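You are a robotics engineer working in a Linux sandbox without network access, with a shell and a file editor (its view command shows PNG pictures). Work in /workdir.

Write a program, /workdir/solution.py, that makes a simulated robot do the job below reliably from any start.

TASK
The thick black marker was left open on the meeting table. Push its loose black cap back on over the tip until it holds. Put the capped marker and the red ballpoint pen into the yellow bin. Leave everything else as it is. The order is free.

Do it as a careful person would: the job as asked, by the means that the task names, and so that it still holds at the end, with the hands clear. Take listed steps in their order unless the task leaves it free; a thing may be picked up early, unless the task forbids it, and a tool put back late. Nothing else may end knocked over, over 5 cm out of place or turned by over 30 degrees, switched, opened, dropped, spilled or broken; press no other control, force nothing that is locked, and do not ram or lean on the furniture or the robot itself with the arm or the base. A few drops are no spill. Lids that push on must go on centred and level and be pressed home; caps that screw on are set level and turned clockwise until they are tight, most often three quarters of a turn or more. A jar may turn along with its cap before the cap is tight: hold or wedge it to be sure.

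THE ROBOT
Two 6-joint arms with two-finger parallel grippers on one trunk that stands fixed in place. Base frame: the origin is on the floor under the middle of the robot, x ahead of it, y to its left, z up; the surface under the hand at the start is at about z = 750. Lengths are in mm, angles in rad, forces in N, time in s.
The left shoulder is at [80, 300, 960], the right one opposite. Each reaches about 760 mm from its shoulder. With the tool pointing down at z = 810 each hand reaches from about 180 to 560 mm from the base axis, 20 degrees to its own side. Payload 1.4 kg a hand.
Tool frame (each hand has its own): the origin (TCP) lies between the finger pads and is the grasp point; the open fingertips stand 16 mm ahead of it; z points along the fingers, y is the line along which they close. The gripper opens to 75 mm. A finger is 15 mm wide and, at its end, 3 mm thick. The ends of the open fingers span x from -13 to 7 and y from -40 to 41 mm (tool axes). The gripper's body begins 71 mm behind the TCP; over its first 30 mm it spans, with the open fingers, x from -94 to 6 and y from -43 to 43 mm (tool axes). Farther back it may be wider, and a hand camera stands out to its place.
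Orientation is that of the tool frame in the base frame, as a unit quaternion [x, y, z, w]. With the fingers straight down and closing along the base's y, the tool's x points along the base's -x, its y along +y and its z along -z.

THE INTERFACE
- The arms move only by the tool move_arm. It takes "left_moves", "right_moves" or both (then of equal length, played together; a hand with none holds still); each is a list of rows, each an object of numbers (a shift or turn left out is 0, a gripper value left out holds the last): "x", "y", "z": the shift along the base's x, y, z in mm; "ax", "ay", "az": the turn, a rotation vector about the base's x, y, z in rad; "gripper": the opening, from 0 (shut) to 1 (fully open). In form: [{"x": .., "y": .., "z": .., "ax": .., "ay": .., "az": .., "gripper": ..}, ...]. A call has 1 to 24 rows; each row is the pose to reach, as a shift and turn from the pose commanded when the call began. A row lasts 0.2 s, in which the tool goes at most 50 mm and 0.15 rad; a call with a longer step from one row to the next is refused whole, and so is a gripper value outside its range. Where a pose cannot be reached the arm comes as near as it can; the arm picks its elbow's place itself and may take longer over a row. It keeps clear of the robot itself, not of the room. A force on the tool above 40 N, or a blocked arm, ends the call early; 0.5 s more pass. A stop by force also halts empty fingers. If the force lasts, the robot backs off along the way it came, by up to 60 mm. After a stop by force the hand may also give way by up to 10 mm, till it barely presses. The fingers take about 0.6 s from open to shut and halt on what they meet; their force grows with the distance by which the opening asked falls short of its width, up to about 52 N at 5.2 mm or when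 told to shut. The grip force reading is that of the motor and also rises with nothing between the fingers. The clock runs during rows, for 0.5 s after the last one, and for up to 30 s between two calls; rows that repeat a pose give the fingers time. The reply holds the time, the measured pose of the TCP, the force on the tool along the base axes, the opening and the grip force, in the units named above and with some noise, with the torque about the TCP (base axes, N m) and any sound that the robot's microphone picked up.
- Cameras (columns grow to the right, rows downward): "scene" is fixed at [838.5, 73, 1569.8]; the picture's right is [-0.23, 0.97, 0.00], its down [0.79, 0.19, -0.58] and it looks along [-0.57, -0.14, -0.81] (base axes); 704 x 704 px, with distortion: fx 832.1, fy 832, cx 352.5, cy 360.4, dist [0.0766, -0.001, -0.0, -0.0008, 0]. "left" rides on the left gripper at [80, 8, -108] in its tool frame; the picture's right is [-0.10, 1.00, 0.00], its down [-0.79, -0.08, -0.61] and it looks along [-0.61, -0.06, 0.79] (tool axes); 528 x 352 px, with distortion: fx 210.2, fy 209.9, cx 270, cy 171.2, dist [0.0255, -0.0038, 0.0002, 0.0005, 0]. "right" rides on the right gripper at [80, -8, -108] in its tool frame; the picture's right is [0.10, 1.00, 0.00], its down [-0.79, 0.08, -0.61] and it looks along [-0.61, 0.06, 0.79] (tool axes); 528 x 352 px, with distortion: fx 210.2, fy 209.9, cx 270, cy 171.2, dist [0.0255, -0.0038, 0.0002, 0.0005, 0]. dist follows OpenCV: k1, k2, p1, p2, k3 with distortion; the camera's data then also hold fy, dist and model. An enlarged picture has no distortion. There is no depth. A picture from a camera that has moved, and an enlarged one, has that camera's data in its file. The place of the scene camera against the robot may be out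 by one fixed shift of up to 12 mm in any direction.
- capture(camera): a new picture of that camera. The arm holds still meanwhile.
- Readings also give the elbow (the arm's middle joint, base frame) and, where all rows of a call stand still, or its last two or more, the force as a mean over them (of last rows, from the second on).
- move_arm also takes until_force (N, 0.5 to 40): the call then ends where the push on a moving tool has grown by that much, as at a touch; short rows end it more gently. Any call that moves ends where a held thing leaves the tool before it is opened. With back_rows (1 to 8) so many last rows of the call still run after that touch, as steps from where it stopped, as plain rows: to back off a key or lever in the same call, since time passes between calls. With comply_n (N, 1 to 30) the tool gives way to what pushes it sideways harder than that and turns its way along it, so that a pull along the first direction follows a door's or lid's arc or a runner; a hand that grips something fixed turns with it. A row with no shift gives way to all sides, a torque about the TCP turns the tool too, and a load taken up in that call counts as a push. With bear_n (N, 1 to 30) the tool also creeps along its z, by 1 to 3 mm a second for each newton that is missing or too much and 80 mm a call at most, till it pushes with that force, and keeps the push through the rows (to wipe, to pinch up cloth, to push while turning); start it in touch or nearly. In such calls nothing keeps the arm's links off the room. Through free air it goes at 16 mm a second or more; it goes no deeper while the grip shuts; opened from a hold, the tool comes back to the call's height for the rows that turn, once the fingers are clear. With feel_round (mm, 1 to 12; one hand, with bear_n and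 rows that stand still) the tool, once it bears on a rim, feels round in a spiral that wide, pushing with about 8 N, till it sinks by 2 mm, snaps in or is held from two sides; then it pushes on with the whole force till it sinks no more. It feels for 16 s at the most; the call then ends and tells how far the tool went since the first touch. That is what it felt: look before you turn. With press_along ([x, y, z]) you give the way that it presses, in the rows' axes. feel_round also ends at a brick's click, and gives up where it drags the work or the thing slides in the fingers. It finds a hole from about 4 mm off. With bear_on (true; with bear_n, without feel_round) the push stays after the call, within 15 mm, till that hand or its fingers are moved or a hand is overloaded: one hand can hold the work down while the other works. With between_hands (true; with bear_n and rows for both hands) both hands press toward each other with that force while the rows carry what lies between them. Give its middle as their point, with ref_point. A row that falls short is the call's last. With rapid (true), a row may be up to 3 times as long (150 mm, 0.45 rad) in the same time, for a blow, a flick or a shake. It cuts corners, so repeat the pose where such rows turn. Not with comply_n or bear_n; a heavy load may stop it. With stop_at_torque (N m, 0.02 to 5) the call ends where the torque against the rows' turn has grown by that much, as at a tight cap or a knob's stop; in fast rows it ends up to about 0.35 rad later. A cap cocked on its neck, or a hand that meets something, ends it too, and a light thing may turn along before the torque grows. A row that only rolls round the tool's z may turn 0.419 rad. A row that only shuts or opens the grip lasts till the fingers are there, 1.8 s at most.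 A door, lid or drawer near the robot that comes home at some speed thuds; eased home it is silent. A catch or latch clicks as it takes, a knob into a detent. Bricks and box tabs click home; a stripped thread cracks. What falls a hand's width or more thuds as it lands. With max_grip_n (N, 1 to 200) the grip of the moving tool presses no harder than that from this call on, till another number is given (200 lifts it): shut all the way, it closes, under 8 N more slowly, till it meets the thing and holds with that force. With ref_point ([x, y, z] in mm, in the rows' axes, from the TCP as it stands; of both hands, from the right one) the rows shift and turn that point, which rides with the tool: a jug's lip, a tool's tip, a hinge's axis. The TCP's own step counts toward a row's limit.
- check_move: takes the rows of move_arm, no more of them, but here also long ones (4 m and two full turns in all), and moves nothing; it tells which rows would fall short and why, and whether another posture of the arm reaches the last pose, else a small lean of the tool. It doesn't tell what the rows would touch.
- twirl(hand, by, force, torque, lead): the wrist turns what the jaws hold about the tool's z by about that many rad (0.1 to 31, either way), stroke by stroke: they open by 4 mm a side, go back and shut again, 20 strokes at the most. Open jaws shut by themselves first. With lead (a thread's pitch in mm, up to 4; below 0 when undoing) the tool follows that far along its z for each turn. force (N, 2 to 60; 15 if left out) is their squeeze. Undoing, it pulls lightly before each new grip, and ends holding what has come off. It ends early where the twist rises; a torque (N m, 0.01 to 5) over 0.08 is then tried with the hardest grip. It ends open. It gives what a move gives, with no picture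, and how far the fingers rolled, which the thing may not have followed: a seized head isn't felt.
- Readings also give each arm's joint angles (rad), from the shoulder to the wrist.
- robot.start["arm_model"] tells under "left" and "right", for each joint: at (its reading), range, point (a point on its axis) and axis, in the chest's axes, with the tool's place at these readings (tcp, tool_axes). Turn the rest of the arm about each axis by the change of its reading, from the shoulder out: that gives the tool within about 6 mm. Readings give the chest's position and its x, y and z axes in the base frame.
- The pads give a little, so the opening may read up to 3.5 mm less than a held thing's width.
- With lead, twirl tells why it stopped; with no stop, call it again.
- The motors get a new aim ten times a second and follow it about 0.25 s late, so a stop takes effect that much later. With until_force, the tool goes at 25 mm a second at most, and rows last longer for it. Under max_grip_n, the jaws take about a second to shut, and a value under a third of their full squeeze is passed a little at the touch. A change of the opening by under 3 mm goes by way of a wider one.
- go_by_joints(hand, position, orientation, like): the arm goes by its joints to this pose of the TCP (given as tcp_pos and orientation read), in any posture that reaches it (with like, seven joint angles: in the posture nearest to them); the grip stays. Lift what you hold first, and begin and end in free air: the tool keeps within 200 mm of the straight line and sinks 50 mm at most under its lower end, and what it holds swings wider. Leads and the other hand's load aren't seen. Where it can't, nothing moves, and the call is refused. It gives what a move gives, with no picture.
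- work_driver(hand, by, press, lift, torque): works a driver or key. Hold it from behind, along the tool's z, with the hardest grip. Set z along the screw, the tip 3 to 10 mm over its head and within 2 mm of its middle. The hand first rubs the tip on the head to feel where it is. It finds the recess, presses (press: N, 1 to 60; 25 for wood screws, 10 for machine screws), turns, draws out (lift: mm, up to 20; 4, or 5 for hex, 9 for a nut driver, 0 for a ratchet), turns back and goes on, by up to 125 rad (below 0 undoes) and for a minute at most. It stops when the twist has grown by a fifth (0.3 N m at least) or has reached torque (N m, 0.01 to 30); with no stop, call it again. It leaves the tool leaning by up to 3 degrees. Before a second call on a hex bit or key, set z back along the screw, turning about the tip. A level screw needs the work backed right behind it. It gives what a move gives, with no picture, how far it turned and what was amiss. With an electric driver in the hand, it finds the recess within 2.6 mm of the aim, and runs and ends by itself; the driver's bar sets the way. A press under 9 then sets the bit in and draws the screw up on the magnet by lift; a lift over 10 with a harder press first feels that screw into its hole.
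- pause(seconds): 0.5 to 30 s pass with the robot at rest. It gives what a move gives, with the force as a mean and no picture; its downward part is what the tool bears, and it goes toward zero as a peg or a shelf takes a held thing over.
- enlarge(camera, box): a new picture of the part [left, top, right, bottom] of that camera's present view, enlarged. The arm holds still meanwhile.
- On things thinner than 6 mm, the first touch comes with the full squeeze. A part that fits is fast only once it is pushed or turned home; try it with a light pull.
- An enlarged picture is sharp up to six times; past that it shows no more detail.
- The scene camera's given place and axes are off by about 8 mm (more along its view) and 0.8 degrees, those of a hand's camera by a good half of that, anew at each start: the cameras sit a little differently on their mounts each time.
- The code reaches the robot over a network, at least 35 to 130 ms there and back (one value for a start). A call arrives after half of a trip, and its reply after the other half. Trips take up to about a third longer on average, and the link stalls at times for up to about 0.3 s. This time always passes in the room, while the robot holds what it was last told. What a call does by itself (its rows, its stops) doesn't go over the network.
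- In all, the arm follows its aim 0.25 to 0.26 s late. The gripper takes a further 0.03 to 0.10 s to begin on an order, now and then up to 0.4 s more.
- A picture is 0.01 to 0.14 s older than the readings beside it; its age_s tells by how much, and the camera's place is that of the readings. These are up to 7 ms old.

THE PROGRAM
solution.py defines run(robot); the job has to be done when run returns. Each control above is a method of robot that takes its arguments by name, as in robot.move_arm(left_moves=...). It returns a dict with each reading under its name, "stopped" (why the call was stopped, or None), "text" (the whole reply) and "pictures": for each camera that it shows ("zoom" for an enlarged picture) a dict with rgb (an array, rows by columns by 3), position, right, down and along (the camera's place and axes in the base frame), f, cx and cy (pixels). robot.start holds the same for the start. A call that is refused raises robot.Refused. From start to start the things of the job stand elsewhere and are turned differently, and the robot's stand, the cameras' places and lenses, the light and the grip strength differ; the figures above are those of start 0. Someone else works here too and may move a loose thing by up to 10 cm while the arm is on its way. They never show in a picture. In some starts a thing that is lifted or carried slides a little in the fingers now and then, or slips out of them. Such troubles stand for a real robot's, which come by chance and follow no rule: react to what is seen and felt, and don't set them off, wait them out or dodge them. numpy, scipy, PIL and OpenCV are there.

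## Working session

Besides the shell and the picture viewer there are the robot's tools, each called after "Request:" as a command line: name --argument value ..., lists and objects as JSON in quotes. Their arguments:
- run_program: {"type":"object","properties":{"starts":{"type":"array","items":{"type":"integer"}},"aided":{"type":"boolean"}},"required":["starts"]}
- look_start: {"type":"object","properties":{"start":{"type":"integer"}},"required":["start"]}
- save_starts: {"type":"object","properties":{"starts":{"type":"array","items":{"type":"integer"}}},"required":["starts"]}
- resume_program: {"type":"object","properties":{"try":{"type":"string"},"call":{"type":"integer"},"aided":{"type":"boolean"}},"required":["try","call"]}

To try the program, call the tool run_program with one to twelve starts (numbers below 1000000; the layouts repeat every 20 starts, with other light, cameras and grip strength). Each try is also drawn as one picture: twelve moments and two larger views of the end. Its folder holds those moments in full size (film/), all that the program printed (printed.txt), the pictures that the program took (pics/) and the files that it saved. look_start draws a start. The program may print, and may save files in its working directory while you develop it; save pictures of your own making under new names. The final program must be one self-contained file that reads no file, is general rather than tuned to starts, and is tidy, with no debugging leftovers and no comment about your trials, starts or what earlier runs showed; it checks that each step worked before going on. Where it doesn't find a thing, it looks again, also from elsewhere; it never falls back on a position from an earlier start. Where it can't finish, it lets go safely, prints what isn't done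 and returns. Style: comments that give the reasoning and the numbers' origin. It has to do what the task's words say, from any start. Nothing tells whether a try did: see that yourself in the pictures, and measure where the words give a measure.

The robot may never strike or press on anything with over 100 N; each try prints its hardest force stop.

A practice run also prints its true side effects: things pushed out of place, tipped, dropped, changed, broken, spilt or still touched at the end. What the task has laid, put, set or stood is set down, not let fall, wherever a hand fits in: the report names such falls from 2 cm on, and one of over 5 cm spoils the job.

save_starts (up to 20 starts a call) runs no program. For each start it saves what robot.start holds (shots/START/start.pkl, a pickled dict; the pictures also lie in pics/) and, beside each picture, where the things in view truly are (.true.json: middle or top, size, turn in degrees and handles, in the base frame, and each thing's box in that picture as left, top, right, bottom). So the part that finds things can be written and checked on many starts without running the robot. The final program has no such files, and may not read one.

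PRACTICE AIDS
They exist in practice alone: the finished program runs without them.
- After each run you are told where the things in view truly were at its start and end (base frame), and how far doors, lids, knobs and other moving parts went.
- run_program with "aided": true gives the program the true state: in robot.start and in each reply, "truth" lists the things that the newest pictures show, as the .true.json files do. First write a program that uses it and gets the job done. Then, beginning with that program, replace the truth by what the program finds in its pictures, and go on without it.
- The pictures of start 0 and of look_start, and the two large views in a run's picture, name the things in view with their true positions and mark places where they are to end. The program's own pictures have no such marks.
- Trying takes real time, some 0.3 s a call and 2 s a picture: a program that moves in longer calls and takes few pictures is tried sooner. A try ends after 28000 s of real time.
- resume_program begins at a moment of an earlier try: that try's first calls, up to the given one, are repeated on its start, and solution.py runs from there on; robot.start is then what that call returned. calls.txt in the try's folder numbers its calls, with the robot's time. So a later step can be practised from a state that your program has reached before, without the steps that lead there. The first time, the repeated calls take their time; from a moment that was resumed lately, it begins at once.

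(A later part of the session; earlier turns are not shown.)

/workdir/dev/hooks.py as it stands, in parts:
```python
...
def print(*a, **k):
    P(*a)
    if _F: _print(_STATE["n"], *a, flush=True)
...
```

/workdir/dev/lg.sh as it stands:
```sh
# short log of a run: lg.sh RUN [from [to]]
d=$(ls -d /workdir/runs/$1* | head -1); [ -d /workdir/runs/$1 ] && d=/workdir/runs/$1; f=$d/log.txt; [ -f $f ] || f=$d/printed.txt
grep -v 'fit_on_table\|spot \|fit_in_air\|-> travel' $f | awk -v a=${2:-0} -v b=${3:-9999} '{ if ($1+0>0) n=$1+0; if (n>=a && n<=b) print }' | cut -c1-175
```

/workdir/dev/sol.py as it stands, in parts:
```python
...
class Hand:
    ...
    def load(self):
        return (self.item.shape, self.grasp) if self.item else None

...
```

```bash
cd /workdir && cat > dev/t47.py <<'EOF'
"""all moves by the other person in recorded runs"""
import glob,pickle,re,os,numpy as np
np.set_printoptions(suppress=True,precision=0)
tot=0
for d in sorted(glob.glob('/workdir/runs/0*')):
    if not os.path.exists(d+'/rec.pkl'): continue
    try: log=pickle.load(open(d+'/rec.pkl','rb'))
    except Exception: continue
    if len(log)<100: continue
    tot+=1; last=None
    for n,(name,kw,r) in enumerate(log):
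        for t in r.get('truth') or []:
            if t['name']=='parts bin':
                c=np.array(t['centre'][:2]+[t['yaw']])
                if last is not None and np.linalg.norm((c-last[1])[:2])>20: print(os.path.basename(d),'call',last[0],n,last[1],'->',c,'d',(c-last[1]),np.linalg.norm((c-last[1])[:2]).round())
                last=n,c
print(tot)
EOF
python dev/t47.py; bash dev/lg.sh 025_start155 0 12 | cut -c1-150; echo; bash dev/lg.sh 025_start129 128 142 | cut -c1-170;  grep "yellow" runs/025_start129/log.txt | cut -c1-150 | tail -22
```

```text
010_start6 call 1 2 [581. -41. 103.] -> [541.  45. 101.] d [-40.  86.  -2.] 95.0
011_start10 call 53 54 [561.  -2.  -5.] -> [580.  20.  -5.] d [19. 22.  0.] 29.0
015_start13 call 1 2 [ 588. -139.  -93.] -> [ 524. -207.  -92.] d [-64. -68.   1.] 93.0
015_start15 call 172 173 [542. -59.  23.] -> [523. -43.  19.] d [-19.  16.  -4.] 25.0
015_start19 call 1 2 [492.  53. -86.] -> [451.   0. -88.] d [-41. -53.  -2.] 67.0
017_start41 call 184 185 [621. -47.   9.] -> [583. -24.   7.] d [-38.  23.  -2.] 44.0
018_start65 call 1 2 [ 631. -134.   83.] -> [ 598. -186.   87.] d [-33. -52.   4.] 62.0
018_start83 call 1 2 [ 617. -105.    4.] -> [584. -48.   4.] d [-33.  57.   0.] 66.0
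019_start38 call 4 5 [558. -50.   8.] -> [514. -20.   8.] d [-44.  30.   0.] 53.0
021_start59 call 6 7 [492.  53. -86.] -> [453.  15. -86.] d [-39. -38.   0.] 54.0
114
  0    0.0 find_bin
  1    0.0 overlook [545. -64. 811.] 190.0
  4    8.1   -> measure_bin False [544.6 -64.3 750.8] hd23 el0 tilt [0. 0. 0.] 
  4    8.1 Setback: the bin is not where it seemed to be.
  4    8.1 recover
  4    8.1 find_bin
  7   16.1 overlook [455. -66. 811.] 190.0
  9   21.4   -> measure_bin True [451.0 -56.0 752.9] hd19 el0 tilt [ 0.7 -1.8  0. ] 
  9   21.4   -> find_bin [451.0 -56.0 752.9] hd19 el0 
  9   21.4 put_away pen
  9   21.4 find pen
 12   27.1 overlook [ 358. -246.  755.]

128  202.8   -> advance None gap -31.9 miss 1.0 angle 0.6 ahead 0.0 offset [-4.   1.2  4.7] [-0.1  5.4  2.6]
129  204.1   -> advance None gap -33.9 miss 1.0 angle 0.8 ahead 4.1 offset [-4.   1.2  4.7] [-0.1  5.4  2.6]
130  205.5    !! move_arm None ['heard: snap']
130  205.5   -> advance None gap -35.3 miss 1.9 angle 1.3 ahead 8.6 offset [-4.   1.2  4.7] [-0.1  5.4  2.6]
131  207.2   -> advance None gap -33.1 miss 2.6 angle 1.0 ahead -3.8 offset [-4.   1.2  4.7] [-0.1  5.4  2.6]
131  207.2   -> holds True gap -33.1 miss 2.6 angle 1.0 ahead -3.8 offset [-4.   1.2  4.7] [-0.1  5.4  2.6]
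132  208.8   -> grip right 44.6
135  215.2   -> check_grasp left True grasp [-16.9 -0.0 6.5] hd0 el20 held [272.0 175.4 838.4] hd-71 el33 
135  215.2 put_away marker
135  215.2    place_in_bin left [-6.6 11.9 16.8] hd165 el-1 room 14.9
137  219.0 Setback: the bin has been moved.
137  219.0 recover
137  219.0 find_bin
139  223.2 overlook [492. -57. 811.] 190.0
142  230.2   -> measure_bin True [492.9 -23.6 749.8] hd-87 el0 tilt [0.4 0.9 0. ] 
142  230.2   -> find_bin [492.9 -23.6 749.8] hd-87 el0 
142  230.2 put_away marker
142  230.2    place_in_bin left [-13.5 42.2 23.2] hd172 el-7 room 9.2
142  230.2 lay_down left .
 37   64.7         fit_on_table yellow (0, 0) 0.77/0.73 [485.6 -17.6 751.0] hd93 el0 v [-5.3  4.   0.7  0.3 -0.1 -0. ]
 56  101.1         fit_on_table yellow (0, 0) 0.59/0.99 [491.1 -19.6 750.7] hd92 el0 v [ 0.3  1.9  0.4  0.  -0.1  0. ]
 67  114.8         fit_on_table yellow (0, 0) 0.59/1.00 [489.9 -17.0 751.2] hd93 el0 v [-0.9  4.5  0.9  0.2 -0.1 -0. ]
 78  137.2         fit_on_table yellow (0, 0) 0.61/1.00 [486.9 -14.7 751.6] hd93 el0 v [-3.9  6.9  1.2  0.6 -0.2 -0.1]
 90  152.6         fit_on_table yellow (0, 0) 0.78/0.72 [485.5 -17.7 751.0] hd93 el0 v [-5.3  3.8  0.7  0.3 -0.1 -0. ]
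 96  161.5         fit_on_table yellow (0, 0) 0.75/0.74 [490.0 -20.7 750.4] hd92 el0 v [-0.9  0.9  0.1 -0.  -0.  -0. ]
137  219.0         fit_on_table yellow (0, 0) 0.10/0.36 [488.5 -22.2 750.3] hd92 el0 v [-2.3 -0.7  0.   0.1 -0.   0. ]
139  223.2         fit_on_table yellow (0, 0) 0.77/0.81 [491.7 -56.9 751.2] hd-87 el0 v [ 2.8  1.1  1.2  2.9 -0.3  0. ]
139  223.2         fit_on_table yellow (0, 0) 0.24/0.99 [510.4 -58.5 750.1] hd2 el0 v [ 9.5 -0.4  0.1  8.6 -0.  -0.1]
139  223.2         fit_on_table yellow (0, 0) 0.74/0.73 [492.3 -27.7 749.8] hd92 el0 v [ 3.3  8.4 -0.2  0.5  0.2  0. ]
139  223.2         fit_on_table yellow (0, 0) 0.20/1.00 [498.5 -73.2 750.1] hd-162 el0 v [ 4.6 -3.1  0.1  1.2 -0.1 -0.1]
142  230.2         fit_on_table yellow (0, 0) 0.96/0.54 [492.7 -23.1 750.2] hd-87 el0 v [ 1.  33.8 -0.9 -0.8  0.3  0.8]
142  230.2         fit_on_table yellow (0, 0) 0.96/0.54 [493.0 -23.6 749.9] hd-87 el0 v [ 0.3 -0.5 -0.3  0.   0.5  0.9]
142  230.2         fit_on_table yellow (0, 0) 0.96/0.54 [492.6 -23.0 750.1] hd-87 el0 v [ 0.9 33.9 -1.  -0.8  0.3  0.7]
142  230.2         fit_on_table yellow (0, 0) 0.96/0.54 [492.9 -23.6 749.8] hd-87 el0 v [ 0.4 -0.6 -0.3  0.   0.4  0.9]
146  248.7         fit_on_table yellow (0, 0) 0.83/0.68 [494.1 -25.9 754.1] hd-87 el0 v [ 1.4  3.5  0.6 -0.2 -0.1  0.1]
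158  278.1         fit_on_table yellow (0, 0) 0.88/0.66 [491.8 -23.0 754.2] hd-87 el0 v [-1.   6.5  0.7 -0.3 -0.2 -0. ]
172  296.9         fit_on_table yellow (0, 0) 0.88/0.61 [489.6 -18.8 754.8] hd-87 el0 v [-3.1 10.6  1.3 -0.4 -0.3 -0.1]
174  296.9         fit_on_table yellow (0, 0) 0.98/0.47 [489.3 -23.3 748.5] hd-87 el0 v [-3.6  0.3 -1.3  0.3  0.9  1.3]
174  296.9         fit_on_table yellow (0, 0) 0.98/0.48 [489.9 -23.5 748.4] hd-87 el0 v [ 0.6 -0.2 -0.1 -0.   0.9  1.6]
174  296.9         fit_on_table yellow (0, 0) 0.98/0.48 [489.8 -23.3 748.5] hd-87 el0 v [-3.1  0.3 -1.3  0.3  0.8  1.6]
174  296.9         fit_on_table yellow (0, 0) 0.98/0.48 [490.1 -23.5 748.4] hd-87 el0 v [ 0.2 -0.2 -0.1  0.   0.9  1.7]
```

```bash
cd /workdir && awk '$1>=180 && $1<=205' runs/025_start141/log.txt | cut -c1-170 | head -70; grep "confirm" runs/025_start141/log.txt | cut -c1-100
```

```text
180  285.4         fit_on_table yellow (0, 0) 0.96/0.83 [601.5 -34.2 750.9] hd11 el0 v [ 0.9 -1.9  0.2 -0.2  0.   0.9]
180  285.4         fit_on_table yellow (0, 0) 0.96/0.83 [601.6 -34.2 750.9] hd11 el0 v [ 0.1 -0.  -0.1  0.   0.   1. ]
180  285.4         fit_on_table yellow (0, 0) 0.96/0.83 [601.6 -34.2 750.8] hd11 el0 v [ 0.9 -1.9  0.2 -0.2  0.   1. ]
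180  285.4         fit_on_table yellow (0, 0) 0.96/0.82 [601.6 -34.2 750.8] hd11 el0 v [ 0.  -0.  -0.1  0.   0.1  1. ]
180  285.4   -> measure_bin True [601.6 -34.2 750.8] hd11 el0 tilt [0.1 1.  0. ] 
187  295.6   -> touch_down [558.0 -40.3 790.3] hd-157 lean22 vs goal [ 4.7 -0.3  3.6] F [2.4, 2.0, 2.1]
187  295.6 let_go right [-34. -43. 135.]
188  296.8   -> grip right 30.0
191  301.3   -> let_go [522.5 -80.8 916.1] hd-157 lean21
191  301.3 put_away marker
191  301.3 find marker
192  301.3         fit_on_table black (-68, 75.0) 0.47/0.58 [604.5 -14.3 763.6] hd28 el0 v [-1.1 -0.5 -0.8  0.5 -0.7  1.2]
192  301.3         fit_on_table black (-68, 75.0) 0.58/0.59 [609.8 -8.2 764.1] hd-147 el0 v [-2.   2.3 -0.3  4.8  0.5  1.3]
192  301.3   -> confirm False [605.6 -13.8 764.4] hd28 el0 
192  301.3 overlook [606. -14. 750.]
194  311.9   -> travel right [564.6 -165.3 893.7] hd75 lean41 off 1.9
195  311.9         spot black (-68, 75.0) 0.55/0.69 [700.5 -112.3 764.3] hd133 el0 v [-2.5  3.9 -0.1  2.   0.   0.1]
197  319.8   -> travel right [400.0 -301.0 883.6] hd-179 lean0 off 3.1
198  319.8         fit_on_table yellow (0, 0) 0.94/1.00 [593.5 -37.0 754.3] hd8 el0 v [ 0.2  1.2  0.1  0.  -0.1  0. ]
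199  319.8         spot black (-68, 75.0) 0.66/1.00 [511.9 200.7 758.5] hd99 el0 v [ 1.3  5.4  0.1 -2.7  0.1  0. ]
199  319.8         spot black (-68, 75.0) 0.57/0.73 [526.4 136.6 758.4] hd103 el0 v [ 3.7  3.8  0.  -4.3  0.  -0. ]
199  319.8 overlook [512. 201. 759.]
200  325.4   -> travel left [509.1 246.7 854.8] hd-89 lean14 off 5.9
201  325.4         spot black (-68, 75.0) 0.60/0.74 [502.7 203.2 759.5] hd98 el0 v [-2.9 -2.4  1.1  2.5 -0.1  0.1]
201  325.4         spot black (-68, 75.0) 0.48/0.64 [522.1 159.9 758.5] hd99 el0 v [ 6.  10.3  0.1  3.8  0.1 -0.1]
201  325.4         spot black (-68, 75.0) 0.38/1.00 [502.7 265.4 758.4] hd99 el0 v [ 4.1 -6.6 -0.   3.7 -0.1 -0.1]
201  325.4 overlook [602. -34. 751.]
202  330.6   -> travel left [395.4 299.2 886.4] hd179 lean0 off 3.1
204  338.5   -> travel right [469.6 42.1 895.5] hd-30 lean41 off 3.6
205  338.5         spot black (-68, 75.0) 0.76/0.87 [558.1 -18.3 765.3] hd-162 el0 v [ 4.8  1.6  0.9 -0.5 -0.2 -0.8]
 11   18.6   -> confirm True [418.7 -186.6 757.4] hd21 el0 
 42   76.3   -> confirm True [617.4 -15.6 760.3] hd58 el0 
 48   84.6   -> confirm True [365.8 146.7 756.5] hd-64 el0 
 70  116.7   -> confirm True [377.4 200.9 752.2] hd-100 el0 
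 91  152.9   -> confirm True [363.7 -49.4 764.3] hd0 el-90 
159  244.8   -> confirm True [347.7 83.0 756.5] hd60 el0 
192  301.3   -> confirm False [605.6 -13.8 764.4] hd28 el0 
206  338.5   -> confirm False [605.6 -13.8 764.4] hd28 el0 
329  610.0   -> confirm False None 
371  703.7   -> confirm True [603.1 6.4 765.3] hd-150 el0 
```

```bash
cd /workdir && ls && ls dev src && wc -l src/*.py && cat dev/build.sh
```

```text
dev
log.txt
pics
runs
shots
solution.py
src
start0
dev:
base.py
build.sh
calls.py
collect.py
collect2.py
dv.py
e1.py
e2.py
e3.py
e4.py
e5.py
e6.py
e7.py
errs.py
hooks.py
hx.py
lg.sh
multi.py
rp.py
score.py
sheet.py
sol.py
t1.py
t10.py
t11.py
t12.py
t13.py
t14.py
t15.py
t16.py
t17.py
t2.py
t20.py
t21.py
t21d.py
t22.py
t23.py
t24.py
t25.py
t26.py
t27.py
t28.py
t29.py
t3.py
t30.py
t31.py
t32.py
t33.py
t34.py
t35.py
t36.py
t37.py
t38.py
t39.py
t4.py
t40.py
t41.py
t42.py
t43.py
t44.py
t45.py
t46.py
t47.py
t5.py
t6.py
t7.py
t8.py
t9.py
tset.py

src:
10_geometry.py
20_shapes.py
30_vision.py
35_search.py
40_arms.py
50_rig.py
60_plans.py
70_join.py
80_job.py
  133 src/10_geometry.py
   85 src/20_shapes.py
  266 src/30_vision.py
  167 src/35_search.py
  112 src/40_arms.py
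  280 src/50_rig.py
  223 src/60_plans.py
  165 src/70_join.py
  391 src/80_job.py
 1822 total
cd /workdir; cat src/*.py > dev/sol.py
if [ "$1" = dev ]; then cat dev/sol.py dev/hooks.py $2 > solution.py; fi
if [ "$1" = final ]; then cp dev/sol.py solution.py; fi
```

```bash
cd /workdir && cat src/10_geometry.py src/20_shapes.py
```

```text
import collections
import itertools

import cv2
import numpy as np
from scipy.spatial.distance import cdist
from scipy.spatial.transform import Rotation

X, Y, Z = np.eye(3)
rad = np.radians
TABLE = 750.0  # height of the table top, as given


# ---------------------------------------------------------------- geometry

def unit(v):
    v = np.asarray(v, float)
    return v / np.maximum(np.linalg.norm(v, axis=-1, keepdims=True), 1e-9)


def turn(w):
    """The rotation matrix of a rotation vector, or a stack of them."""
    w = np.asarray(w, float)
    if w.ndim == 1:
        return cv2.Rodrigues(w.reshape(3, 1))[0]
    return Rotation.from_rotvec(w.reshape(-1, 3)).as_matrix().reshape(w.shape + (3,))


def turn_about(axis, angle):
    return turn(np.asarray(angle, float)[..., None] * axis)


def rotate(R, v):
    return (R @ np.asarray(v, float)[..., None])[..., 0]


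def turn_vector(R):
    return Rotation.from_matrix(R).as_rotvec()


def turn_onto(a, b):
    """The smallest rotation that takes direction a onto direction b."""
    return turn(unit(np.cross(a, b)) * np.arctan2(np.linalg.norm(np.cross(a, b)), np.dot(a, b)))


def level(heading):
    return np.stack([np.cos(heading), np.sin(heading), 0.0 * heading], -1)


def heading_of(v):
    return np.arctan2(v[..., 1], v[..., 0])


def wrap(angle):
    return (angle + np.pi) % (2 * np.pi) - np.pi


def across(v, axis):
    """The part of v that is square to the unit vector axis."""
    return v - axis * np.dot(v, axis)


def lattice(*axes):
    return np.array(list(itertools.product(*axes)), float)


def box(xs, ys, zs):
    return lattice(xs, ys, zs)


def span(half, step):
    n = int(round(half / step))
    return np.arange(-n, n + 1) * step


class Pose:
    """A rigid placement, or a stack of them. Calling it maps points; a * b chains two."""

    def __init__(self, p=(0, 0, 0), R=None):
        self.p = np.array(p, float)
        self.R = np.eye(3) if R is None else np.array(R, float)
        if self.p.ndim > 1 or self.R.ndim > 2:
            stack = np.broadcast_shapes(self.p.shape[:-1], self.R.shape[:-2])
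            self.p, self.R = np.broadcast_to(self.p, stack + (3,)), np.broadcast_to(self.R, stack + (3, 3))

    def __call__(self, points):
        points = np.asarray(points, float)
        return points @ self.R.swapaxes(-1, -2) + (self.p[..., None, :] if points.ndim > 1 else self.p)

    def __mul__(self, other):
        return Pose(self.p + rotate(self.R, other.p), self.R @ other.R)

    def __getitem__(self, index):
        return Pose(self.p[index], self.R[index])

    def inverse(self):
        back = self.R.swapaxes(-1, -2)
        return Pose(-rotate(back, self.p), back)

    def shifted(self, d):
        return Pose(self.p + d, self.R)

    def turned(self, R, about):
        return Pose(about + rotate(R, self.p - about), R @ self.R)

    def toward(self, other, share):
        w = turn_vector(other.R @ self.R.T)
        return Pose(self.p + share * (other.p - self.p), turn(share * w) @ self.R)

    def off(self, other):
        """Distance (mm) and angle (rad) to another pose."""
        return np.linalg.norm(other.p - self.p), np.linalg.norm(turn_vector(other.R @ self.R.T))

    @property
    def axis(self):
        """Pens, marker and cap have their length along their own x."""
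        return self.R[..., 0]


def pose_along(p, axis, side):
    """A pose with its x along axis and its y as near to side as can be."""
    x = unit(axis)
    y = unit(across(np.asarray(side, float), x))
    return Pose(p, np.column_stack([x, y, np.cross(x, y)]))


def stack(poses):
    return Pose([pose.p for pose in poses], [pose.R for pose in poses])


def angle_about(axis, a, b):
    """The angle from a to b, seen along axis."""
    return np.arctan2(np.cross(a, b) @ axis, (a * b).sum(-1) - (a @ axis) * (b @ axis))


# ---------------------------------------------------------------- shapes
# Sizes (mm) are measured in enlarged pictures. Each shape is a list of convex parts.

def lathe(*profile):
    """The corners of a round convex part along x, from (x, radius) pairs."""
    a = np.arange(24) * np.pi / 12
    return np.vstack([np.column_stack([np.full(24, x), r * np.cos(a), r * np.sin(a)]) for x, r in profile])


def slab(ys, *profile):
    """The corners of a flat convex part between two values of y, from (x, z) pairs."""
    return np.array([[x, y, z] for y in ys for x, z in profile], float)


class Shape:
    def __init__(self, colour, parts, blank=(), rings=(), ends=(0, 0), radius=0.0):
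        self.colour = colour  # what sets it off from the table
        self.parts = list(parts)
        self.blank = list(blank)  # parts whose own outline cannot be relied on
        self.rings = rings  # (x, way to the bright side) of the label's borders
        self.ends, self.radius = ends, radius


# Marker: x runs from the butt (-68) to the nib (68); the barrel ends in a shoulder at x = 33.
SHOULDER, NIB = 33.0, 68.0
BARREL = [lathe((-68, 7.0), (-67, 7.7), (-50.5, 7.7)), lathe((-5.9, 8.4), (SHOULDER, 8.4))]
LABEL = dict(blank=[lathe((-50.5, 8.4), (-5.9, 8.4))], rings=((-48.8, 1), (-5.9, -1)))
POINT = [lathe((SHOULDER, 6.6), (47.5, 6.6), (56, 3.7)), lathe((56, 3.7), (60, 3.3)),
         lathe((60, 2.4), (63.5, 2.4), (NIB, 1.0))]
MARKER = Shape("black", BARREL + POINT, ends=(-68, NIB), radius=8.4, **LABEL)
MARKER_FRONT = Shape("black", BARREL[1:] + POINT, LABEL["blank"], ends=(0, NIB), radius=8.4)
# Cap: x runs from the closed end (-21) to the mouth (21).
MOUTH = 21.0
CAP_BODY = lathe((-21, 7.6), (-19, 8.5), (-16, 9), (MOUTH, 9))
CAP = Shape("black", [CAP_BODY], ends=(-21, MOUTH), radius=9.0)
# Lying, it rolls till its thin clip meets the table on one side or the other.
CLIP = slab((8, 12), (-17, -8), (14, -8), (14, -3), (-17, -3))
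LYING_CAPS = [CAP] + [Shape("black", [CAP_BODY, CLIP * [1, side, 1]], ends=CAP.ends, radius=9.0) for side in (-1, 1)]
# Standing, it often mirrors the lamp in its flat top, and then the dark part ends at that disc.
SHINY_CAP = Shape("black", [lathe((-19.5, 8.5), (-16, 9), (MOUTH, 9))], blank=[lathe((-21.5, 9.3), (-19, 9.3))],
                  rings=((-20.3, -1),), ends=CAP.ends, radius=9.0)
# Seated, the cap's mouth rests on the shoulder.
CAPPED = Shape("black", BARREL + [CAP_BODY * [-1, 1, 1] + (SHOULDER + MOUTH) * X],
               ends=(-68, SHOULDER + 2 * MOUTH), radius=8.4, **LABEL)
# Pen: x runs from the button to the tip.
PEN = Shape("red", [lathe((-65, 4.6), (13, 5.0), (47, 5.2), (65, 1.8)), lathe((-74, 2.8), (-65, 2.8))],
            ends=(-74, 65), radius=5.0)
# Bin: x runs toward its low front, z up from the table.
BIN_FLOOR = 6.0
BIN_SIDE = [slab((73, 76), (-101, 49), (-101, 95), (81, 95), (112, 49)),  # a wall and the two runs of its rim
            slab((73, 80), (-102, 95), (-102, 110), (79, 110), (81, 95)),
            slab((73, 80), (81, 95), (79, 110), (113, 60), (113, 49))]
BIN = Shape("yellow", [
    np.vstack([box((-101, 90), (-74, 74), (0,)), box((-101, 112), (-76, 76), (49,))]),  # up to the front's height
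    box((109, 113), (-80, 80), (49, 60)), slab((-52, 52), (98, 25), (108, 25), (119, 45), (109, 45)),  # lip and label
    box((-101, -98), (-76, 76), (49, 110)),  # the back wall, then the hook on it
    box((-118, -101), (-77, 77), (107, 110)), box((-119, -101), (-67, 67), (93, 110)),
] + [part * [1, side, 1] for part in BIN_SIDE for side in (-1, 1)])
# What may hide its floor: the walls, each with the way that its outside faces.
BIN_WALLS = [(-X, box((-107, -101), (-80, 80), (0, 110))), (X, slab((-80, 80), (88, 0), (115, 47), (113, 60)))]
BIN_WALLS += [(side * Y, slab((74 * side, 80 * side), (-107, 0), (-107, 110), (79, 110), (113, 60), (90, 0)))
              for side in (-1, 1)]

# The hand, in tool axes. A finger's y is counted outward from its pad.
FINGER_EDGE = np.array([[4.8, 16.1, -29.9], [5.1, 7.8, -10.4], [5.3, 3.0, 15.8], [5.9, 1.8, 16.0],
                        [4.5, 0, 16.9], [-8.1, 0, 15.8], [-31.8, 0, -18.6]])  # as its own camera sees it
FINGER = [np.vstack([FINGER_EDGE[1:6], [[-9, 3, 16], [5, 0, -10.4], [-26, 0, -10.4], [-26, 4, -10.4]]]),
          np.array([[5, 0, -10.4], [5.1, 7.8, -10.4], [-26, 0, -10.4], [-26, 4, -10.4], [5, 0, -71],
                    [5, 30, -60], [5, 30, -71], [-70, 0, -50], [-94, 0, -62], [-94, 12, -71]])]
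PAD = np.array([-2.0, 0, 8])  # where the pads hold a lying thing
TIP_CORNERS = box((-9, 5), (0,), (16,))
PALM = [box((-94, 7), (-46, 46), (-92, -62)), box((-100, -12), (-34, 34), (-230, -92))]
CAMERA_AT = {"left": np.array([80, 8, -108.0]), "right": np.array([80, -8, -108.0])}
CAMERA_AXES = {"left": [[-0.0978, 0.9952, 0], [-0.7870, -0.0773, -0.6121], [-0.6092, -0.0599, 0.7908]],
               "right": [[0.0978, 0.9952, 0], [-0.7870, 0.0773, -0.6121], [-0.6092, 0.0599, 0.7908]]}


def finger_points(points, gap, side):
    return (points + Y * gap / 2) * [1, side, 1]


def hand_parts(gap):
    return [finger_points(part, gap, side) for part in FINGER for side in (-1, 1)] + PALM
```

```bash
cd /workdir && cat src/30_vision.py src/35_search.py
```

```text
# ---------------------------------------------------------------- pictures

NEAR = 15.0  # a camera sees nothing nearer than this


def sample(image, uv):
    """Bilinear values of a picture at any array of pixel places."""
    flat = uv.reshape(-1, 2).astype(np.float32)
    flat = np.pad(flat, ((0, -len(flat) % 1024), (0, 0))).reshape(-1, 1024, 2)
    out = cv2.remap(image, flat, None, cv2.INTER_LINEAR, borderMode=cv2.BORDER_REPLICATE)
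    count = uv.size // 2
    return out.reshape(flat.shape[0] * 1024, -1)[:count].reshape(uv.shape[:-1] + (-1,))


class View:
    """A picture with the pose of its camera, which may be off by about tilt rad round a pivot."""

    def __init__(self, picture, camera, pivot, tilt):
        self.rgb = np.asarray(picture["rgb"], np.float32)
        self.position, self.axes, self.pivot, self.tilt = camera.p, camera.R.T, pivot, tilt
        self.f = np.array([picture["f"], picture.get("fy", picture["f"])], float)
        self.centre = np.array([picture["cx"], picture["cy"]], float)
        self.k = np.array(picture.get("dist", (0, 0))[:2], float)
        self.free = np.ones(self.rgb.shape[:2], np.uint8)  # pixels that nothing known hides
        self.free[[0, 1, -2, -1]] = self.free[:, [0, 1, -2, -1]] = 0
        self.layers = {}
        self.ground = TABLE  # the height of what the things in it lie on

    def depth(self, points):
        return (points - self.position) @ self.axes[2]

    def distort(self, xy):
        r2 = np.minimum((xy ** 2).sum(-1, keepdims=True), 3.0)  # the lens model ends outside the picture
        return self.centre + self.f * xy * (1 + self.k[0] * r2 + self.k[1] * r2 ** 2)

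    def project(self, points):
        q = (np.asarray(points, float) - self.position) @ self.axes.T
        return self.distort(q[..., :2] / np.maximum(q[..., 2:], NEAR))

    def rays(self, uv):
        xy = seen = (np.asarray(uv, float) - self.centre) / self.f
        for _ in range(5):
            r2 = (xy ** 2).sum(-1, keepdims=True)
            xy = seen / (1 + self.k[0] * r2 + self.k[1] * r2 ** 2)
        return unit(xy @ self.axes[:2] + self.axes[2])

    def on_plane(self, uv, z):
        d = self.rays(uv)
        return self.position + d * (z - self.position[2]) / np.minimum(d[..., 2:], -1e-3)

    def scale(self, point):
        """Pixels per mm at a point."""
        return self.f[0] / max(self.depth(point), 30.0)

    def frame(self, points, margin):
        """A box of the picture's own shape round these points and margin mm more, or None if it gains little."""
        size = np.array(self.free.shape[::-1])
        uv = np.clip(self.project(points), 0, size)
        share = max((np.ptp(uv, axis=0) + 2 * margin * self.scale(points.mean(0))) / size)
        half = size * max(share, 1 / 5) / 2  # enlarging stays sharp up to six times
        middle = np.clip((uv.min(0) + uv.max(0)) / 2, half, size - half)
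        return [int(v) for v in np.r_[middle - half, middle + half]] if share < 0.85 else None

    def hide(self, parts, margin):
        """Leave out the pixels that these convex parts cover, and margin mm round them."""
        for part in parts:
            q = (part - self.position) @ self.axes.T
            q = (q[:, None] + margin * box((-1, 1), (-1, 1), (0,))).reshape(-1, 3)
            a, b = q[q[:, 2] > NEAR, None], q[q[:, 2] <= NEAR]  # cut off what lies behind the camera
            q = np.vstack([a[:, 0], (a + (b - a) * (a[..., 2:] - NEAR) / (a - b)[..., 2:]).reshape(-1, 3)])
            if len(q):
                uv = np.rint(self.distort(q[:, :2] / q[:, 2:])).astype(np.int32)
                cv2.fillConvexPoly(self.free, cv2.convexHull(uv), 0)

    def hide_balls(self, centres, radii):
        for centre, radius, uv in zip(centres, radii, self.project(centres)):
            if self.depth(centre) > radius:
                cv2.circle(self.free, tuple(int(v) for v in uv), int(radius * self.scale(centre)), 0, -1)

    def shows(self, uv):
        h, w = self.free.shape
        return self.free[np.clip(np.rint(uv[..., 1]), 0, h - 1).astype(int),
                         np.clip(np.rint(uv[..., 0]), 0, w - 1).astype(int)] > 0

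    def layer(self, colour, blur):
        """Ratios and logarithms of the colours, which the light changes little."""
        key = colour, max(0.5, round(blur * 2) / 2)
        if key not in self.layers:
            r, g, b = cv2.split(cv2.GaussianBlur(self.rgb, (0, 0), key[1]))
            if colour == "black":  # brightness, and two hues for where the black plastic shines
                image = cv2.merge([np.log(np.maximum(np.maximum(r, g), b) + 8),
                                   1.5 * np.log((g + 20) / (r + 20)), 0.7 * np.log((b + 20) / (g + 20))])
            elif colour == "red":
                image = np.maximum(2 * (r - g) / (r + g + b + 20), 0)
            else:
                image = np.maximum(3 * (np.minimum(r, 1.3 * g) - b) / (r + g + b + 20) - 0.3, 0)
            self.layers[key] = image
        return self.layers[key]

    def contrast(self, colour, inside, outside, blur):
        """How much the pairs of pixels look like a thing of that colour before something else."""
        image = self.layer(colour, blur)
        d = sample(image, outside) - sample(image, inside)
        if colour != "black":
            return np.maximum(-d[..., 0], 0)
        brighter = np.maximum(d[..., 0], -0.25 * d[..., 0])
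        return np.sqrt(brighter ** 2 + d[..., 1] ** 2 + d[..., 2] ** 2)

    def edge(self, colour, uv, normal, reach):
        return self.contrast(colour, uv - reach * normal, uv + reach * normal, reach / 1.5)


def outline(view, shape, pose, spacing):
    """Points (own axes) about spacing mm apart on a shape's outline, and their outward normals in the picture."""
    parts = shape.parts + shape.blank
    pixels = [view.project(pose(part)) for part in parts]
    hulls = [cv2.convexHull(uv.astype(np.float32), returnPoints=False).ravel() for uv in pixels]
    sides = []
    for uv, hull in zip(pixels, hulls):
        d = np.roll(uv[hull], -1, axis=0) - uv[hull]
        sides.append((uv[hull], unit(np.column_stack([d[:, 1], -d[:, 0]])), np.linalg.norm(d, axis=1)))
    step = spacing * view.scale(pose.p)
    # Only its ends tell where along itself a slender thing lies, so they get more points.
    lengthwise = unit(np.diff(view.project(pose([-X, X])), axis=0)[0])
    stress = np.ptp(shape.ends) / (4 * shape.radius) if shape.radius else 0.0
    points, normals = [], []
    for i, part in enumerate(shape.parts):
        corners, (_, normal, length) = part[hulls[i]], sides[i]
        length = length * (1 + stress * (normal @ lengthwise) ** 4)
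        run = np.r_[0, np.cumsum(length)]
        at = np.arange(step / 2, run[-1], max(step, run[-1] / 400))
        k = np.minimum(np.searchsorted(run, at) - 1, len(length) - 1)
        share = ((at - run[k]) / np.maximum(length[k], 1e-9))[:, None]
        P = corners[k] + share * (np.roll(corners, -1, axis=0)[k] - corners[k])
        probe = view.project(pose(P)) + 0.3 * step * normal[k]
        keep = view.depth(pose(P)) > 20
        for j, (start, n, _) in enumerate(sides):
            if j != i:
                keep &= (probe @ n.T - (start * n).sum(1)).max(1) > 0
        points.append(P[keep])
        normals.append(normal[k][keep])
    facing = pose.inverse()(view.position)
    for x, way in shape.rings:
        a = np.arctan2(facing[2], facing[1]) + span(0.7, spacing / shape.radius / 2)
        P = np.column_stack([np.full(len(a), x), shape.radius * np.cos(a), shape.radius * np.sin(a)])
        points.append(P)
        normals.append(unit(view.project(pose(P + way * X)) - view.project(pose(P))))
    return np.vstack(points), np.vstack(normals)


class Fit:
    """A shape laid over a picture: score is the mean strength of its outline (0 to 1), seen the share in view."""

    def __init__(self, values, pose, score, seen):
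        self.values, self.pose, self.score, self.seen = values, pose, score, seen


def best_fit(fits):
    return max(filter(None, fits), key=lambda found: found.score, default=None)


def fit(view, colour, trace, place, start, sigma, shifts, coarse, tries=3):
    """Find the values for which an outline lies best on the picture's edges.

    place(values) gives the pose and trace(pose) the outline; sigma tells how far each value may stray
    from start. The shifts from start are tried first, with edges blurred to coarse mm. The best few are
    then drawn to the nearest edges by least squares, searching ever closer round the outline.
    """
    start, sigma = np.array(start, float), np.array(sigma, float)
    nudge = np.minimum(sigma, 1.0) * 1e-2
    scale = view.scale(place(start).p)
    fine = max(1.3, 0.12 * coarse * scale)

    def slopes(values, points):
        here = place(values)(points)
        return here, np.array([(place(values + d)(points) - here) / d.sum() for d in np.diag(nudge)])

    def rate(uv, normals, reach):
        shown = view.shows(uv)
        strength = np.tanh(view.edge(colour, uv, normals, reach) / 0.35) * shown
        return strength.sum(-1) / np.maximum(shown.sum(-1), 1), shown.mean(-1)

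    points, normals = trace(place(start))
    if len(points) < 8:
        return None
    few = slice(None, None, max(1, len(points) // 90))
    here, slope = slopes(start, points[few])
    score, seen = rate(view.project(here + np.tensordot(shifts, slope, 1)), normals[few], max(1.3, coarse * scale))
    # What is hidden counts as a weak edge, so that a sliver in view cannot win.
    merit = score * seen + 0.3 * (1 - seen) - 0.01 * ((shifts / sigma) ** 2).sum(1)
    best, best_merit = None, -np.inf
    for _ in range(tries):
        top = merit.argmax()
        if merit[top] == -np.inf:
            break
        values = start + shifts[top]
        merit[np.abs(np.tensordot(shifts - shifts[top], slope[:, ::6], 1)).max((1, 2)) < 2.5 * coarse] = -np.inf
        for search in np.array([1.5, 1.0, 0.7, 0.5, 0.35, 0.25]) * coarse * scale + 1.0:
            points, normals = trace(place(values))
            here, lean = slopes(values, points)
            uv = view.project(here)
            along = np.linspace(-search, search, 17)
            strength = view.edge(colour, uv[:, None] + along[:, None] * normals[:, None], normals[:, None],
                                 max(fine, search / 4))
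            peak = np.clip((strength * np.exp(-0.35 * (along / search) ** 2)).argmax(1), 1, 15)
            a, b, c = (strength[np.arange(len(uv)), peak + d] for d in (-1, 0, 1))
            miss = along[peak] + np.clip((c - a) / np.maximum(4 * b - 2 * a - 2 * c, 1e-6), -1, 1) * search / 8
            trust = np.tanh(b / 0.35) ** 2 * view.shows(uv)
            J = ((view.project(here + lean * nudge[:, None, None]) - uv) * normals).sum(-1).T / nudge
            change = np.zeros(len(start))
            for _ in range(4):
                # Neighbouring points err alike, so each counts as if it were some pixels unsure.
                weight = trust / (1 + ((miss - J @ change) / (0.35 * search)) ** 2) ** 2 / (1.5 * fine) ** 2
                change = np.linalg.solve((J.T * weight) @ J + np.diag(sigma ** -2),
                                         J.T @ (weight * miss) - (values - start) / sigma ** 2)
            values = values + change
        pose = place(values)
        points, normals = trace(pose)
        # Shiny plastic mirrors the table along its rim, so the verdict looks some way to either side.
        score, seen = rate(view.project(pose(points)), normals, max(1.5 * fine, 0.8 * scale))
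        total = score * seen + 0.3 * (1 - seen) - 0.01 * (((values - start) / sigma) ** 2).sum()
        if total > best_merit:
            best, best_merit = Fit(values, pose, float(score), float(seen)), total
    return best


def fit_camera_shift(view, gap):
    """How far the fingers lie from where a hand's camera (view in tool axes) expects them."""
    points, ahead = [], []
    for side in (-1, 1):
        corners = finger_points(FINGER_EDGE, gap, side)[::side]
        for a, b in zip(corners[:-1], corners[1:]):
            for share in np.linspace(0.1, 0.9, 8):
                points.append(a + share * (b - a))
                ahead.append(points[-1] + 0.01 * (b - a))
    points, ahead = np.array(points), np.array(ahead)

    def trace(pose):
        d = view.project(pose(ahead)) - view.project(pose(points))
        return points, unit(np.column_stack([-d[:, 1], d[:, 0]]))

    # The mounts are given as off by about 4.5 mm; the search spans more than twice that.
    shifts = lattice(span(10, 1), span(10, 1), span(12, 3)) @ view.axes
    return fit(view, "black", trace, Pose, np.zeros(3), [6, 6, 6], shifts, 1.2)


def fit_in_air(view, shape, guess, side, pivot, slack, coarse):
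    """Fit a round thing near its guessed pose.

    slack holds how far it may be off: in mm along itself, toward side and square to both, then in rad
    about side and about that third direction. The turns go round pivot.
    """
    frame = pose_along(pivot, guess.axis, side).R

    def place(v):
        return guess.turned(turn(frame @ (0, v[3], v[4])), pivot).shifted(frame @ v[:3])

    # Only what moves the outline much in the picture needs to be searched.
    reach = np.abs(np.array(shape.ends) - (pivot - guess.p) @ guess.axis).max()
    sight = unit(pivot - view.position) @ frame
    shown = np.sqrt(1 - sight[[0, 1, 2, 2, 1]] ** 2) * [1, 1, 1, reach / 2, reach / 2]
    shifts = lattice(*[span(half, coarse / max(share, 0.1)) for half, share in zip(slack, shown)])
    return fit(view, shape.colour, lambda pose: outline(view, shape, pose, 1.0), place, np.zeros(5),
               np.maximum(slack, [1.5, 1.5, 1.5, 0.03, 0.03]), shifts, coarse)


# ---------------------------------------------------------------- finding things on the table

UPRIGHT = pose_along((0, 0, 0), -Z, X).R  # the cap on its mouth
WORK_AREA = (150, 700), (-520, 520)  # x and y within which an arm can pick a thing up


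def resting(shape, x, y, heading, standing=False, ground=TABLE):
    """The pose of a shape that lies, or stands, on the table."""
    height = ground + (MOUTH if standing else shape.radius)
    return Pose(np.stack(np.broadcast_arrays(x, y, height), -1),
                turn_about(Z, heading) @ (UPRIGHT if standing else np.eye(3)))


def is_standing(pose):
    return abs(pose.axis[2]) > 0.7


def fit_on_table(view, shape, guess, slack, swing, coarse, tries=3, tilt=(0, 0)):
    """Fit a shape near its guessed pose, within slack mm and swing rad. The result's pose is the level one.

    tilt is the camera's tilt against its reading, if an earlier fit has shown it.
    """
    def level_pose(v):
        return Pose(guess.p + v[:3], turn(v[3] * Z) @ guess.R)

    def place(v):  # to a camera that is tilted against its reading, the table seems tilted
        return level_pose(v).turned(turn((v[4], v[5], 0)), view.pivot)

    reach = max(abs(shape.ends[0]), 20) if shape.radius else 120
    # From close by, a long thing's length in the picture depends much on the hand's height.
    heights = span(8, 4) if view.position[2] - TABLE < 200 and reach > 30 else [0]
    shifts = lattice(span(slack, coarse), span(slack, coarse), heights, span(swing, 1.5 * coarse / reach), [0], [0])
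    # A hand's height reads up to 7 mm off.
    sigma = [2 * slack, 2 * slack, 4, max(2 * swing, 1e-3), view.tilt, view.tilt]
    looks = [shape] if shape is not CAP else [CAP, SHINY_CAP] if is_standing(guess) else LYING_CAPS
    found = best_fit(fit(view, shape.colour, lambda pose: outline(view, look, pose, reach / 40 + 0.5), place,
                         np.r_[0, 0, 0, 0, tilt], sigma, shifts, coarse, tries) for look in looks)
    if found:
        found.seeming, found.pose, found.tilt = found.pose, level_pose(found.values), found.values[4:]
    return found


def right_colour(view, shape, found):
    """A shadow or the red pen can have a black thing's outline, but not its colour."""
    if shape is PEN:
        return True
    body = view.project(found.seeming(lattice(np.linspace(*shape.ends, 16)[1:-1], span(4, 4), span(4, 4))))
    body = body[view.shows(body)]
    if len(body) == 0 or sample(view.layer("red", 1.0), body).mean() > 0.25:
        return False
    # The darkest third of the cap is at least three times darker than the table; twice is asked for.
    brightness = view.layer("black", 1.0)
    darker = np.median(brightness[view.free > 0, 0]) - np.percentile(sample(brightness, body)[:, 0], 33)
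    return shape is not CAP or darker > np.log(2.1)


def rod_merits(view, shape, poses):
    """A quick test of many poses of a round thing: does it stand out along both sides and at both ends?"""
    sight = unit(poses.p - view.position)
    side = unit(np.cross(poses.axis, sight))[:, None]
    ahead = np.cross(sight[:, None], side)  # the way its axis runs in the picture
    cos = np.abs((poses.axis * sight).sum(-1))[:, None, None]
    low, high = shape.ends
    stations = np.r_[-59, np.linspace(2, high - 22, 5)] if shape.rings else np.linspace(low + 6, high - 6, 6)
    blur = 1.3 * view.scale(np.median(poses.p, 0))

    def test(inside, *outsides):
        inside, outsides = view.project(inside), [view.project(o) for o in outsides]
        strength = np.min([view.contrast(shape.colour, inside, o, blur) for o in outsides], 0)
        shown = np.all([view.shows(uv) for uv in [inside] + outsides], 0)
        return np.where(shown, np.tanh(strength / 0.4), 0.3).mean(1)

    middle = poses(stations[:, None] * X)
    merit = test(middle, middle + side * (shape.radius + 5), middle - side * (shape.radius + 5))
    beyond = ahead * np.sign((ahead[:, 0] * poses.axis).sum(-1))[:, None, None] * (6 + shape.radius * cos)
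    ends = test(poses([(low + 5) * X, (high - 7) * X]), poses([low * X, high * X]) + beyond * [[-1], [1]])
    if shape.rings:  # the white label between the black parts
        return 0.45 * merit + 0.2 * ends + 0.35 * test(poses([-59 * X, 3 * X]), poses([-42 * X, -12 * X]),
                                                       poses([-34 * X, -22 * X]))
    return 0.6 * merit + 0.4 * ends


def spot(view, shape, near=None):
    """All that looks like this shape on the table (within near = (place, mm), if given), the best first."""
    image = view.layer(shape.colour, 1.0)
    image = -image[..., 0] if shape.colour == "black" else image
    size = int(30 * view.f[0] / (view.position[2] - TABLE)) | 1  # only what is narrower than this is of interest
    image = cv2.morphologyEx(image, cv2.MORPH_TOPHAT, np.ones((size, size), np.uint8))
    pixels = np.argwhere((image > 0.3) & (view.free > 0))[:, ::-1]
    guesses = []
    for standing in (False, True) if shape is CAP else (False,):
        height = resting(shape, 0, 0, 0, standing, view.ground).p[2]
        seeds = np.unique(np.rint(view.on_plane(pixels, height)[:, :2] / 3.5) * 3.5, axis=0)
        seeds = seeds[np.all([(seeds[:, i] > lo) & (seeds[:, i] < hi) for i, (lo, hi) in enumerate(WORK_AREA)], 0)]
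        if near is not None:
            seeds = seeds[np.linalg.norm(seeds - near[0][:2], axis=1) < near[1]]
        if not len(seeds):
            continue
        seeds = seeds[::len(seeds) // 4000 + 1]
        headings = [0.0] if standing else np.arange(12) * np.pi / 12 if shape is CAP else np.arange(60) * np.pi / 30
        # A seed on the marker is taken as the middle of its black barrel.
        tried = [resting(shape, *seeds.T, h, standing, view.ground) * Pose(-15 * X * bool(shape.rings))
                 for h in headings]
        merits = np.array([rod_merits(view, shape, poses) for poses in tried])
        for _ in range(3):
            h, k = np.unravel_index(merits.argmax(), merits.shape)
            if merits[h, k] < 0.5:
                break
            guesses.append((merits[h, k], tried[h][k]))
            merits[:, np.linalg.norm(seeds - seeds[k], axis=1) < 0.6 * shape.ends[1] + 10] = 0
    found = []
    for merit, guess in guesses:
        coarse = max(2.0, 1.3 / view.scale(guess.p))
        swing = 0 if is_standing(guess) else 0.25 if shape is CAP else 0.06
        result = fit_on_table(view, shape, guess, 12 if swing < 0.2 else 6, swing, coarse, 1)
        if result and result.seen > 0.45 and right_colour(view, shape, result):
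            result.score = (result.score + merit) / 2
            found.append(result)
    return sorted(found, key=lambda result: -result.score)


def spot_bin(view):
    """The bin: first the pose whose shadow best covers the yellow patch, then its outline."""
    yellow = ((view.layer("yellow", 1.0) > 0.35) & (view.free > 0)).astype(np.uint8)
    yellow = cv2.morphologyEx(yellow, cv2.MORPH_OPEN, np.ones((7, 7), np.uint8))  # pencils are too thin
    pixels = np.argwhere(yellow)[::7, ::-1]
    if len(pixels) < 200:
        return None
    middle = np.median(view.on_plane(pixels, TABLE + 55), 0)
    patch, free = yellow[::4, ::4] > 0, view.free[::4, ::4] > 0
    corners = np.vstack(BIN.parts)

    def overlaps(places):
        out = []
        for uv in view.project(resting(BIN, *places.T)(corners)) / 4:
            shadow = np.zeros(patch.shape, np.uint8)
            cv2.fillConvexPoly(shadow, cv2.convexHull(np.rint(np.clip(uv, -2000, 2000)).astype(np.int32)), 1)
            shadow = (shadow > 0) & free
            out.append((shadow & patch).sum() / (shadow | patch).sum())
        return np.array(out)

    places = lattice(middle[0] + span(75, 25), middle[1] + span(75, 25), np.arange(24) * np.pi / 12)
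    first = places[overlaps(places).argmax()]
    best = None
    for quarter in range(4):  # turned by a quarter or a half, the bin looks much the same
        place = first + [0, 0, quarter * np.pi / 2]
        for step in (12, 5):
            places = place + lattice(span(2 * step, step), span(2 * step, step), span(step / 60, step / 120))
            place = places[overlaps(places).argmax()]
        found = fit_on_table(view, BIN, resting(BIN, *place), 10, 0.05, 5.0, 1)
        if found and found.seen > 0.25 and (best is None or found.score > best.score):
            best = found
    return best


def spot_clutter(view):
    """Places on the table where something small lies: what differs from the median of its surroundings."""
    size = int(40 * view.f[0] / (view.position[2] - TABLE)) | 1
    picture = cv2.GaussianBlur(view.rgb, (0, 0), 1.0)
    ground = cv2.medianBlur(picture.astype(np.uint8), size).astype(np.float32)
    odd = np.abs(np.log((picture + 10) / (ground + 10))).max(2) > 0.4
    yellow = cv2.morphologyEx((view.layer("yellow", 1.0) > 0.2).astype(np.uint8), cv2.MORPH_OPEN, np.ones((7, 7)))
    pixels = np.argwhere(odd & (view.free > 0) & (cv2.dilate(yellow, np.ones((11, 11))) == 0))[:, ::-1]
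    places = np.unique(np.rint(view.on_plane(pixels, TABLE + 4) / 10) * 10, axis=0)
    return places[np.all([(places[:, i] > lo) & (places[:, i] < hi) for i, (lo, hi) in enumerate(WORK_AREA)], 0)]
```

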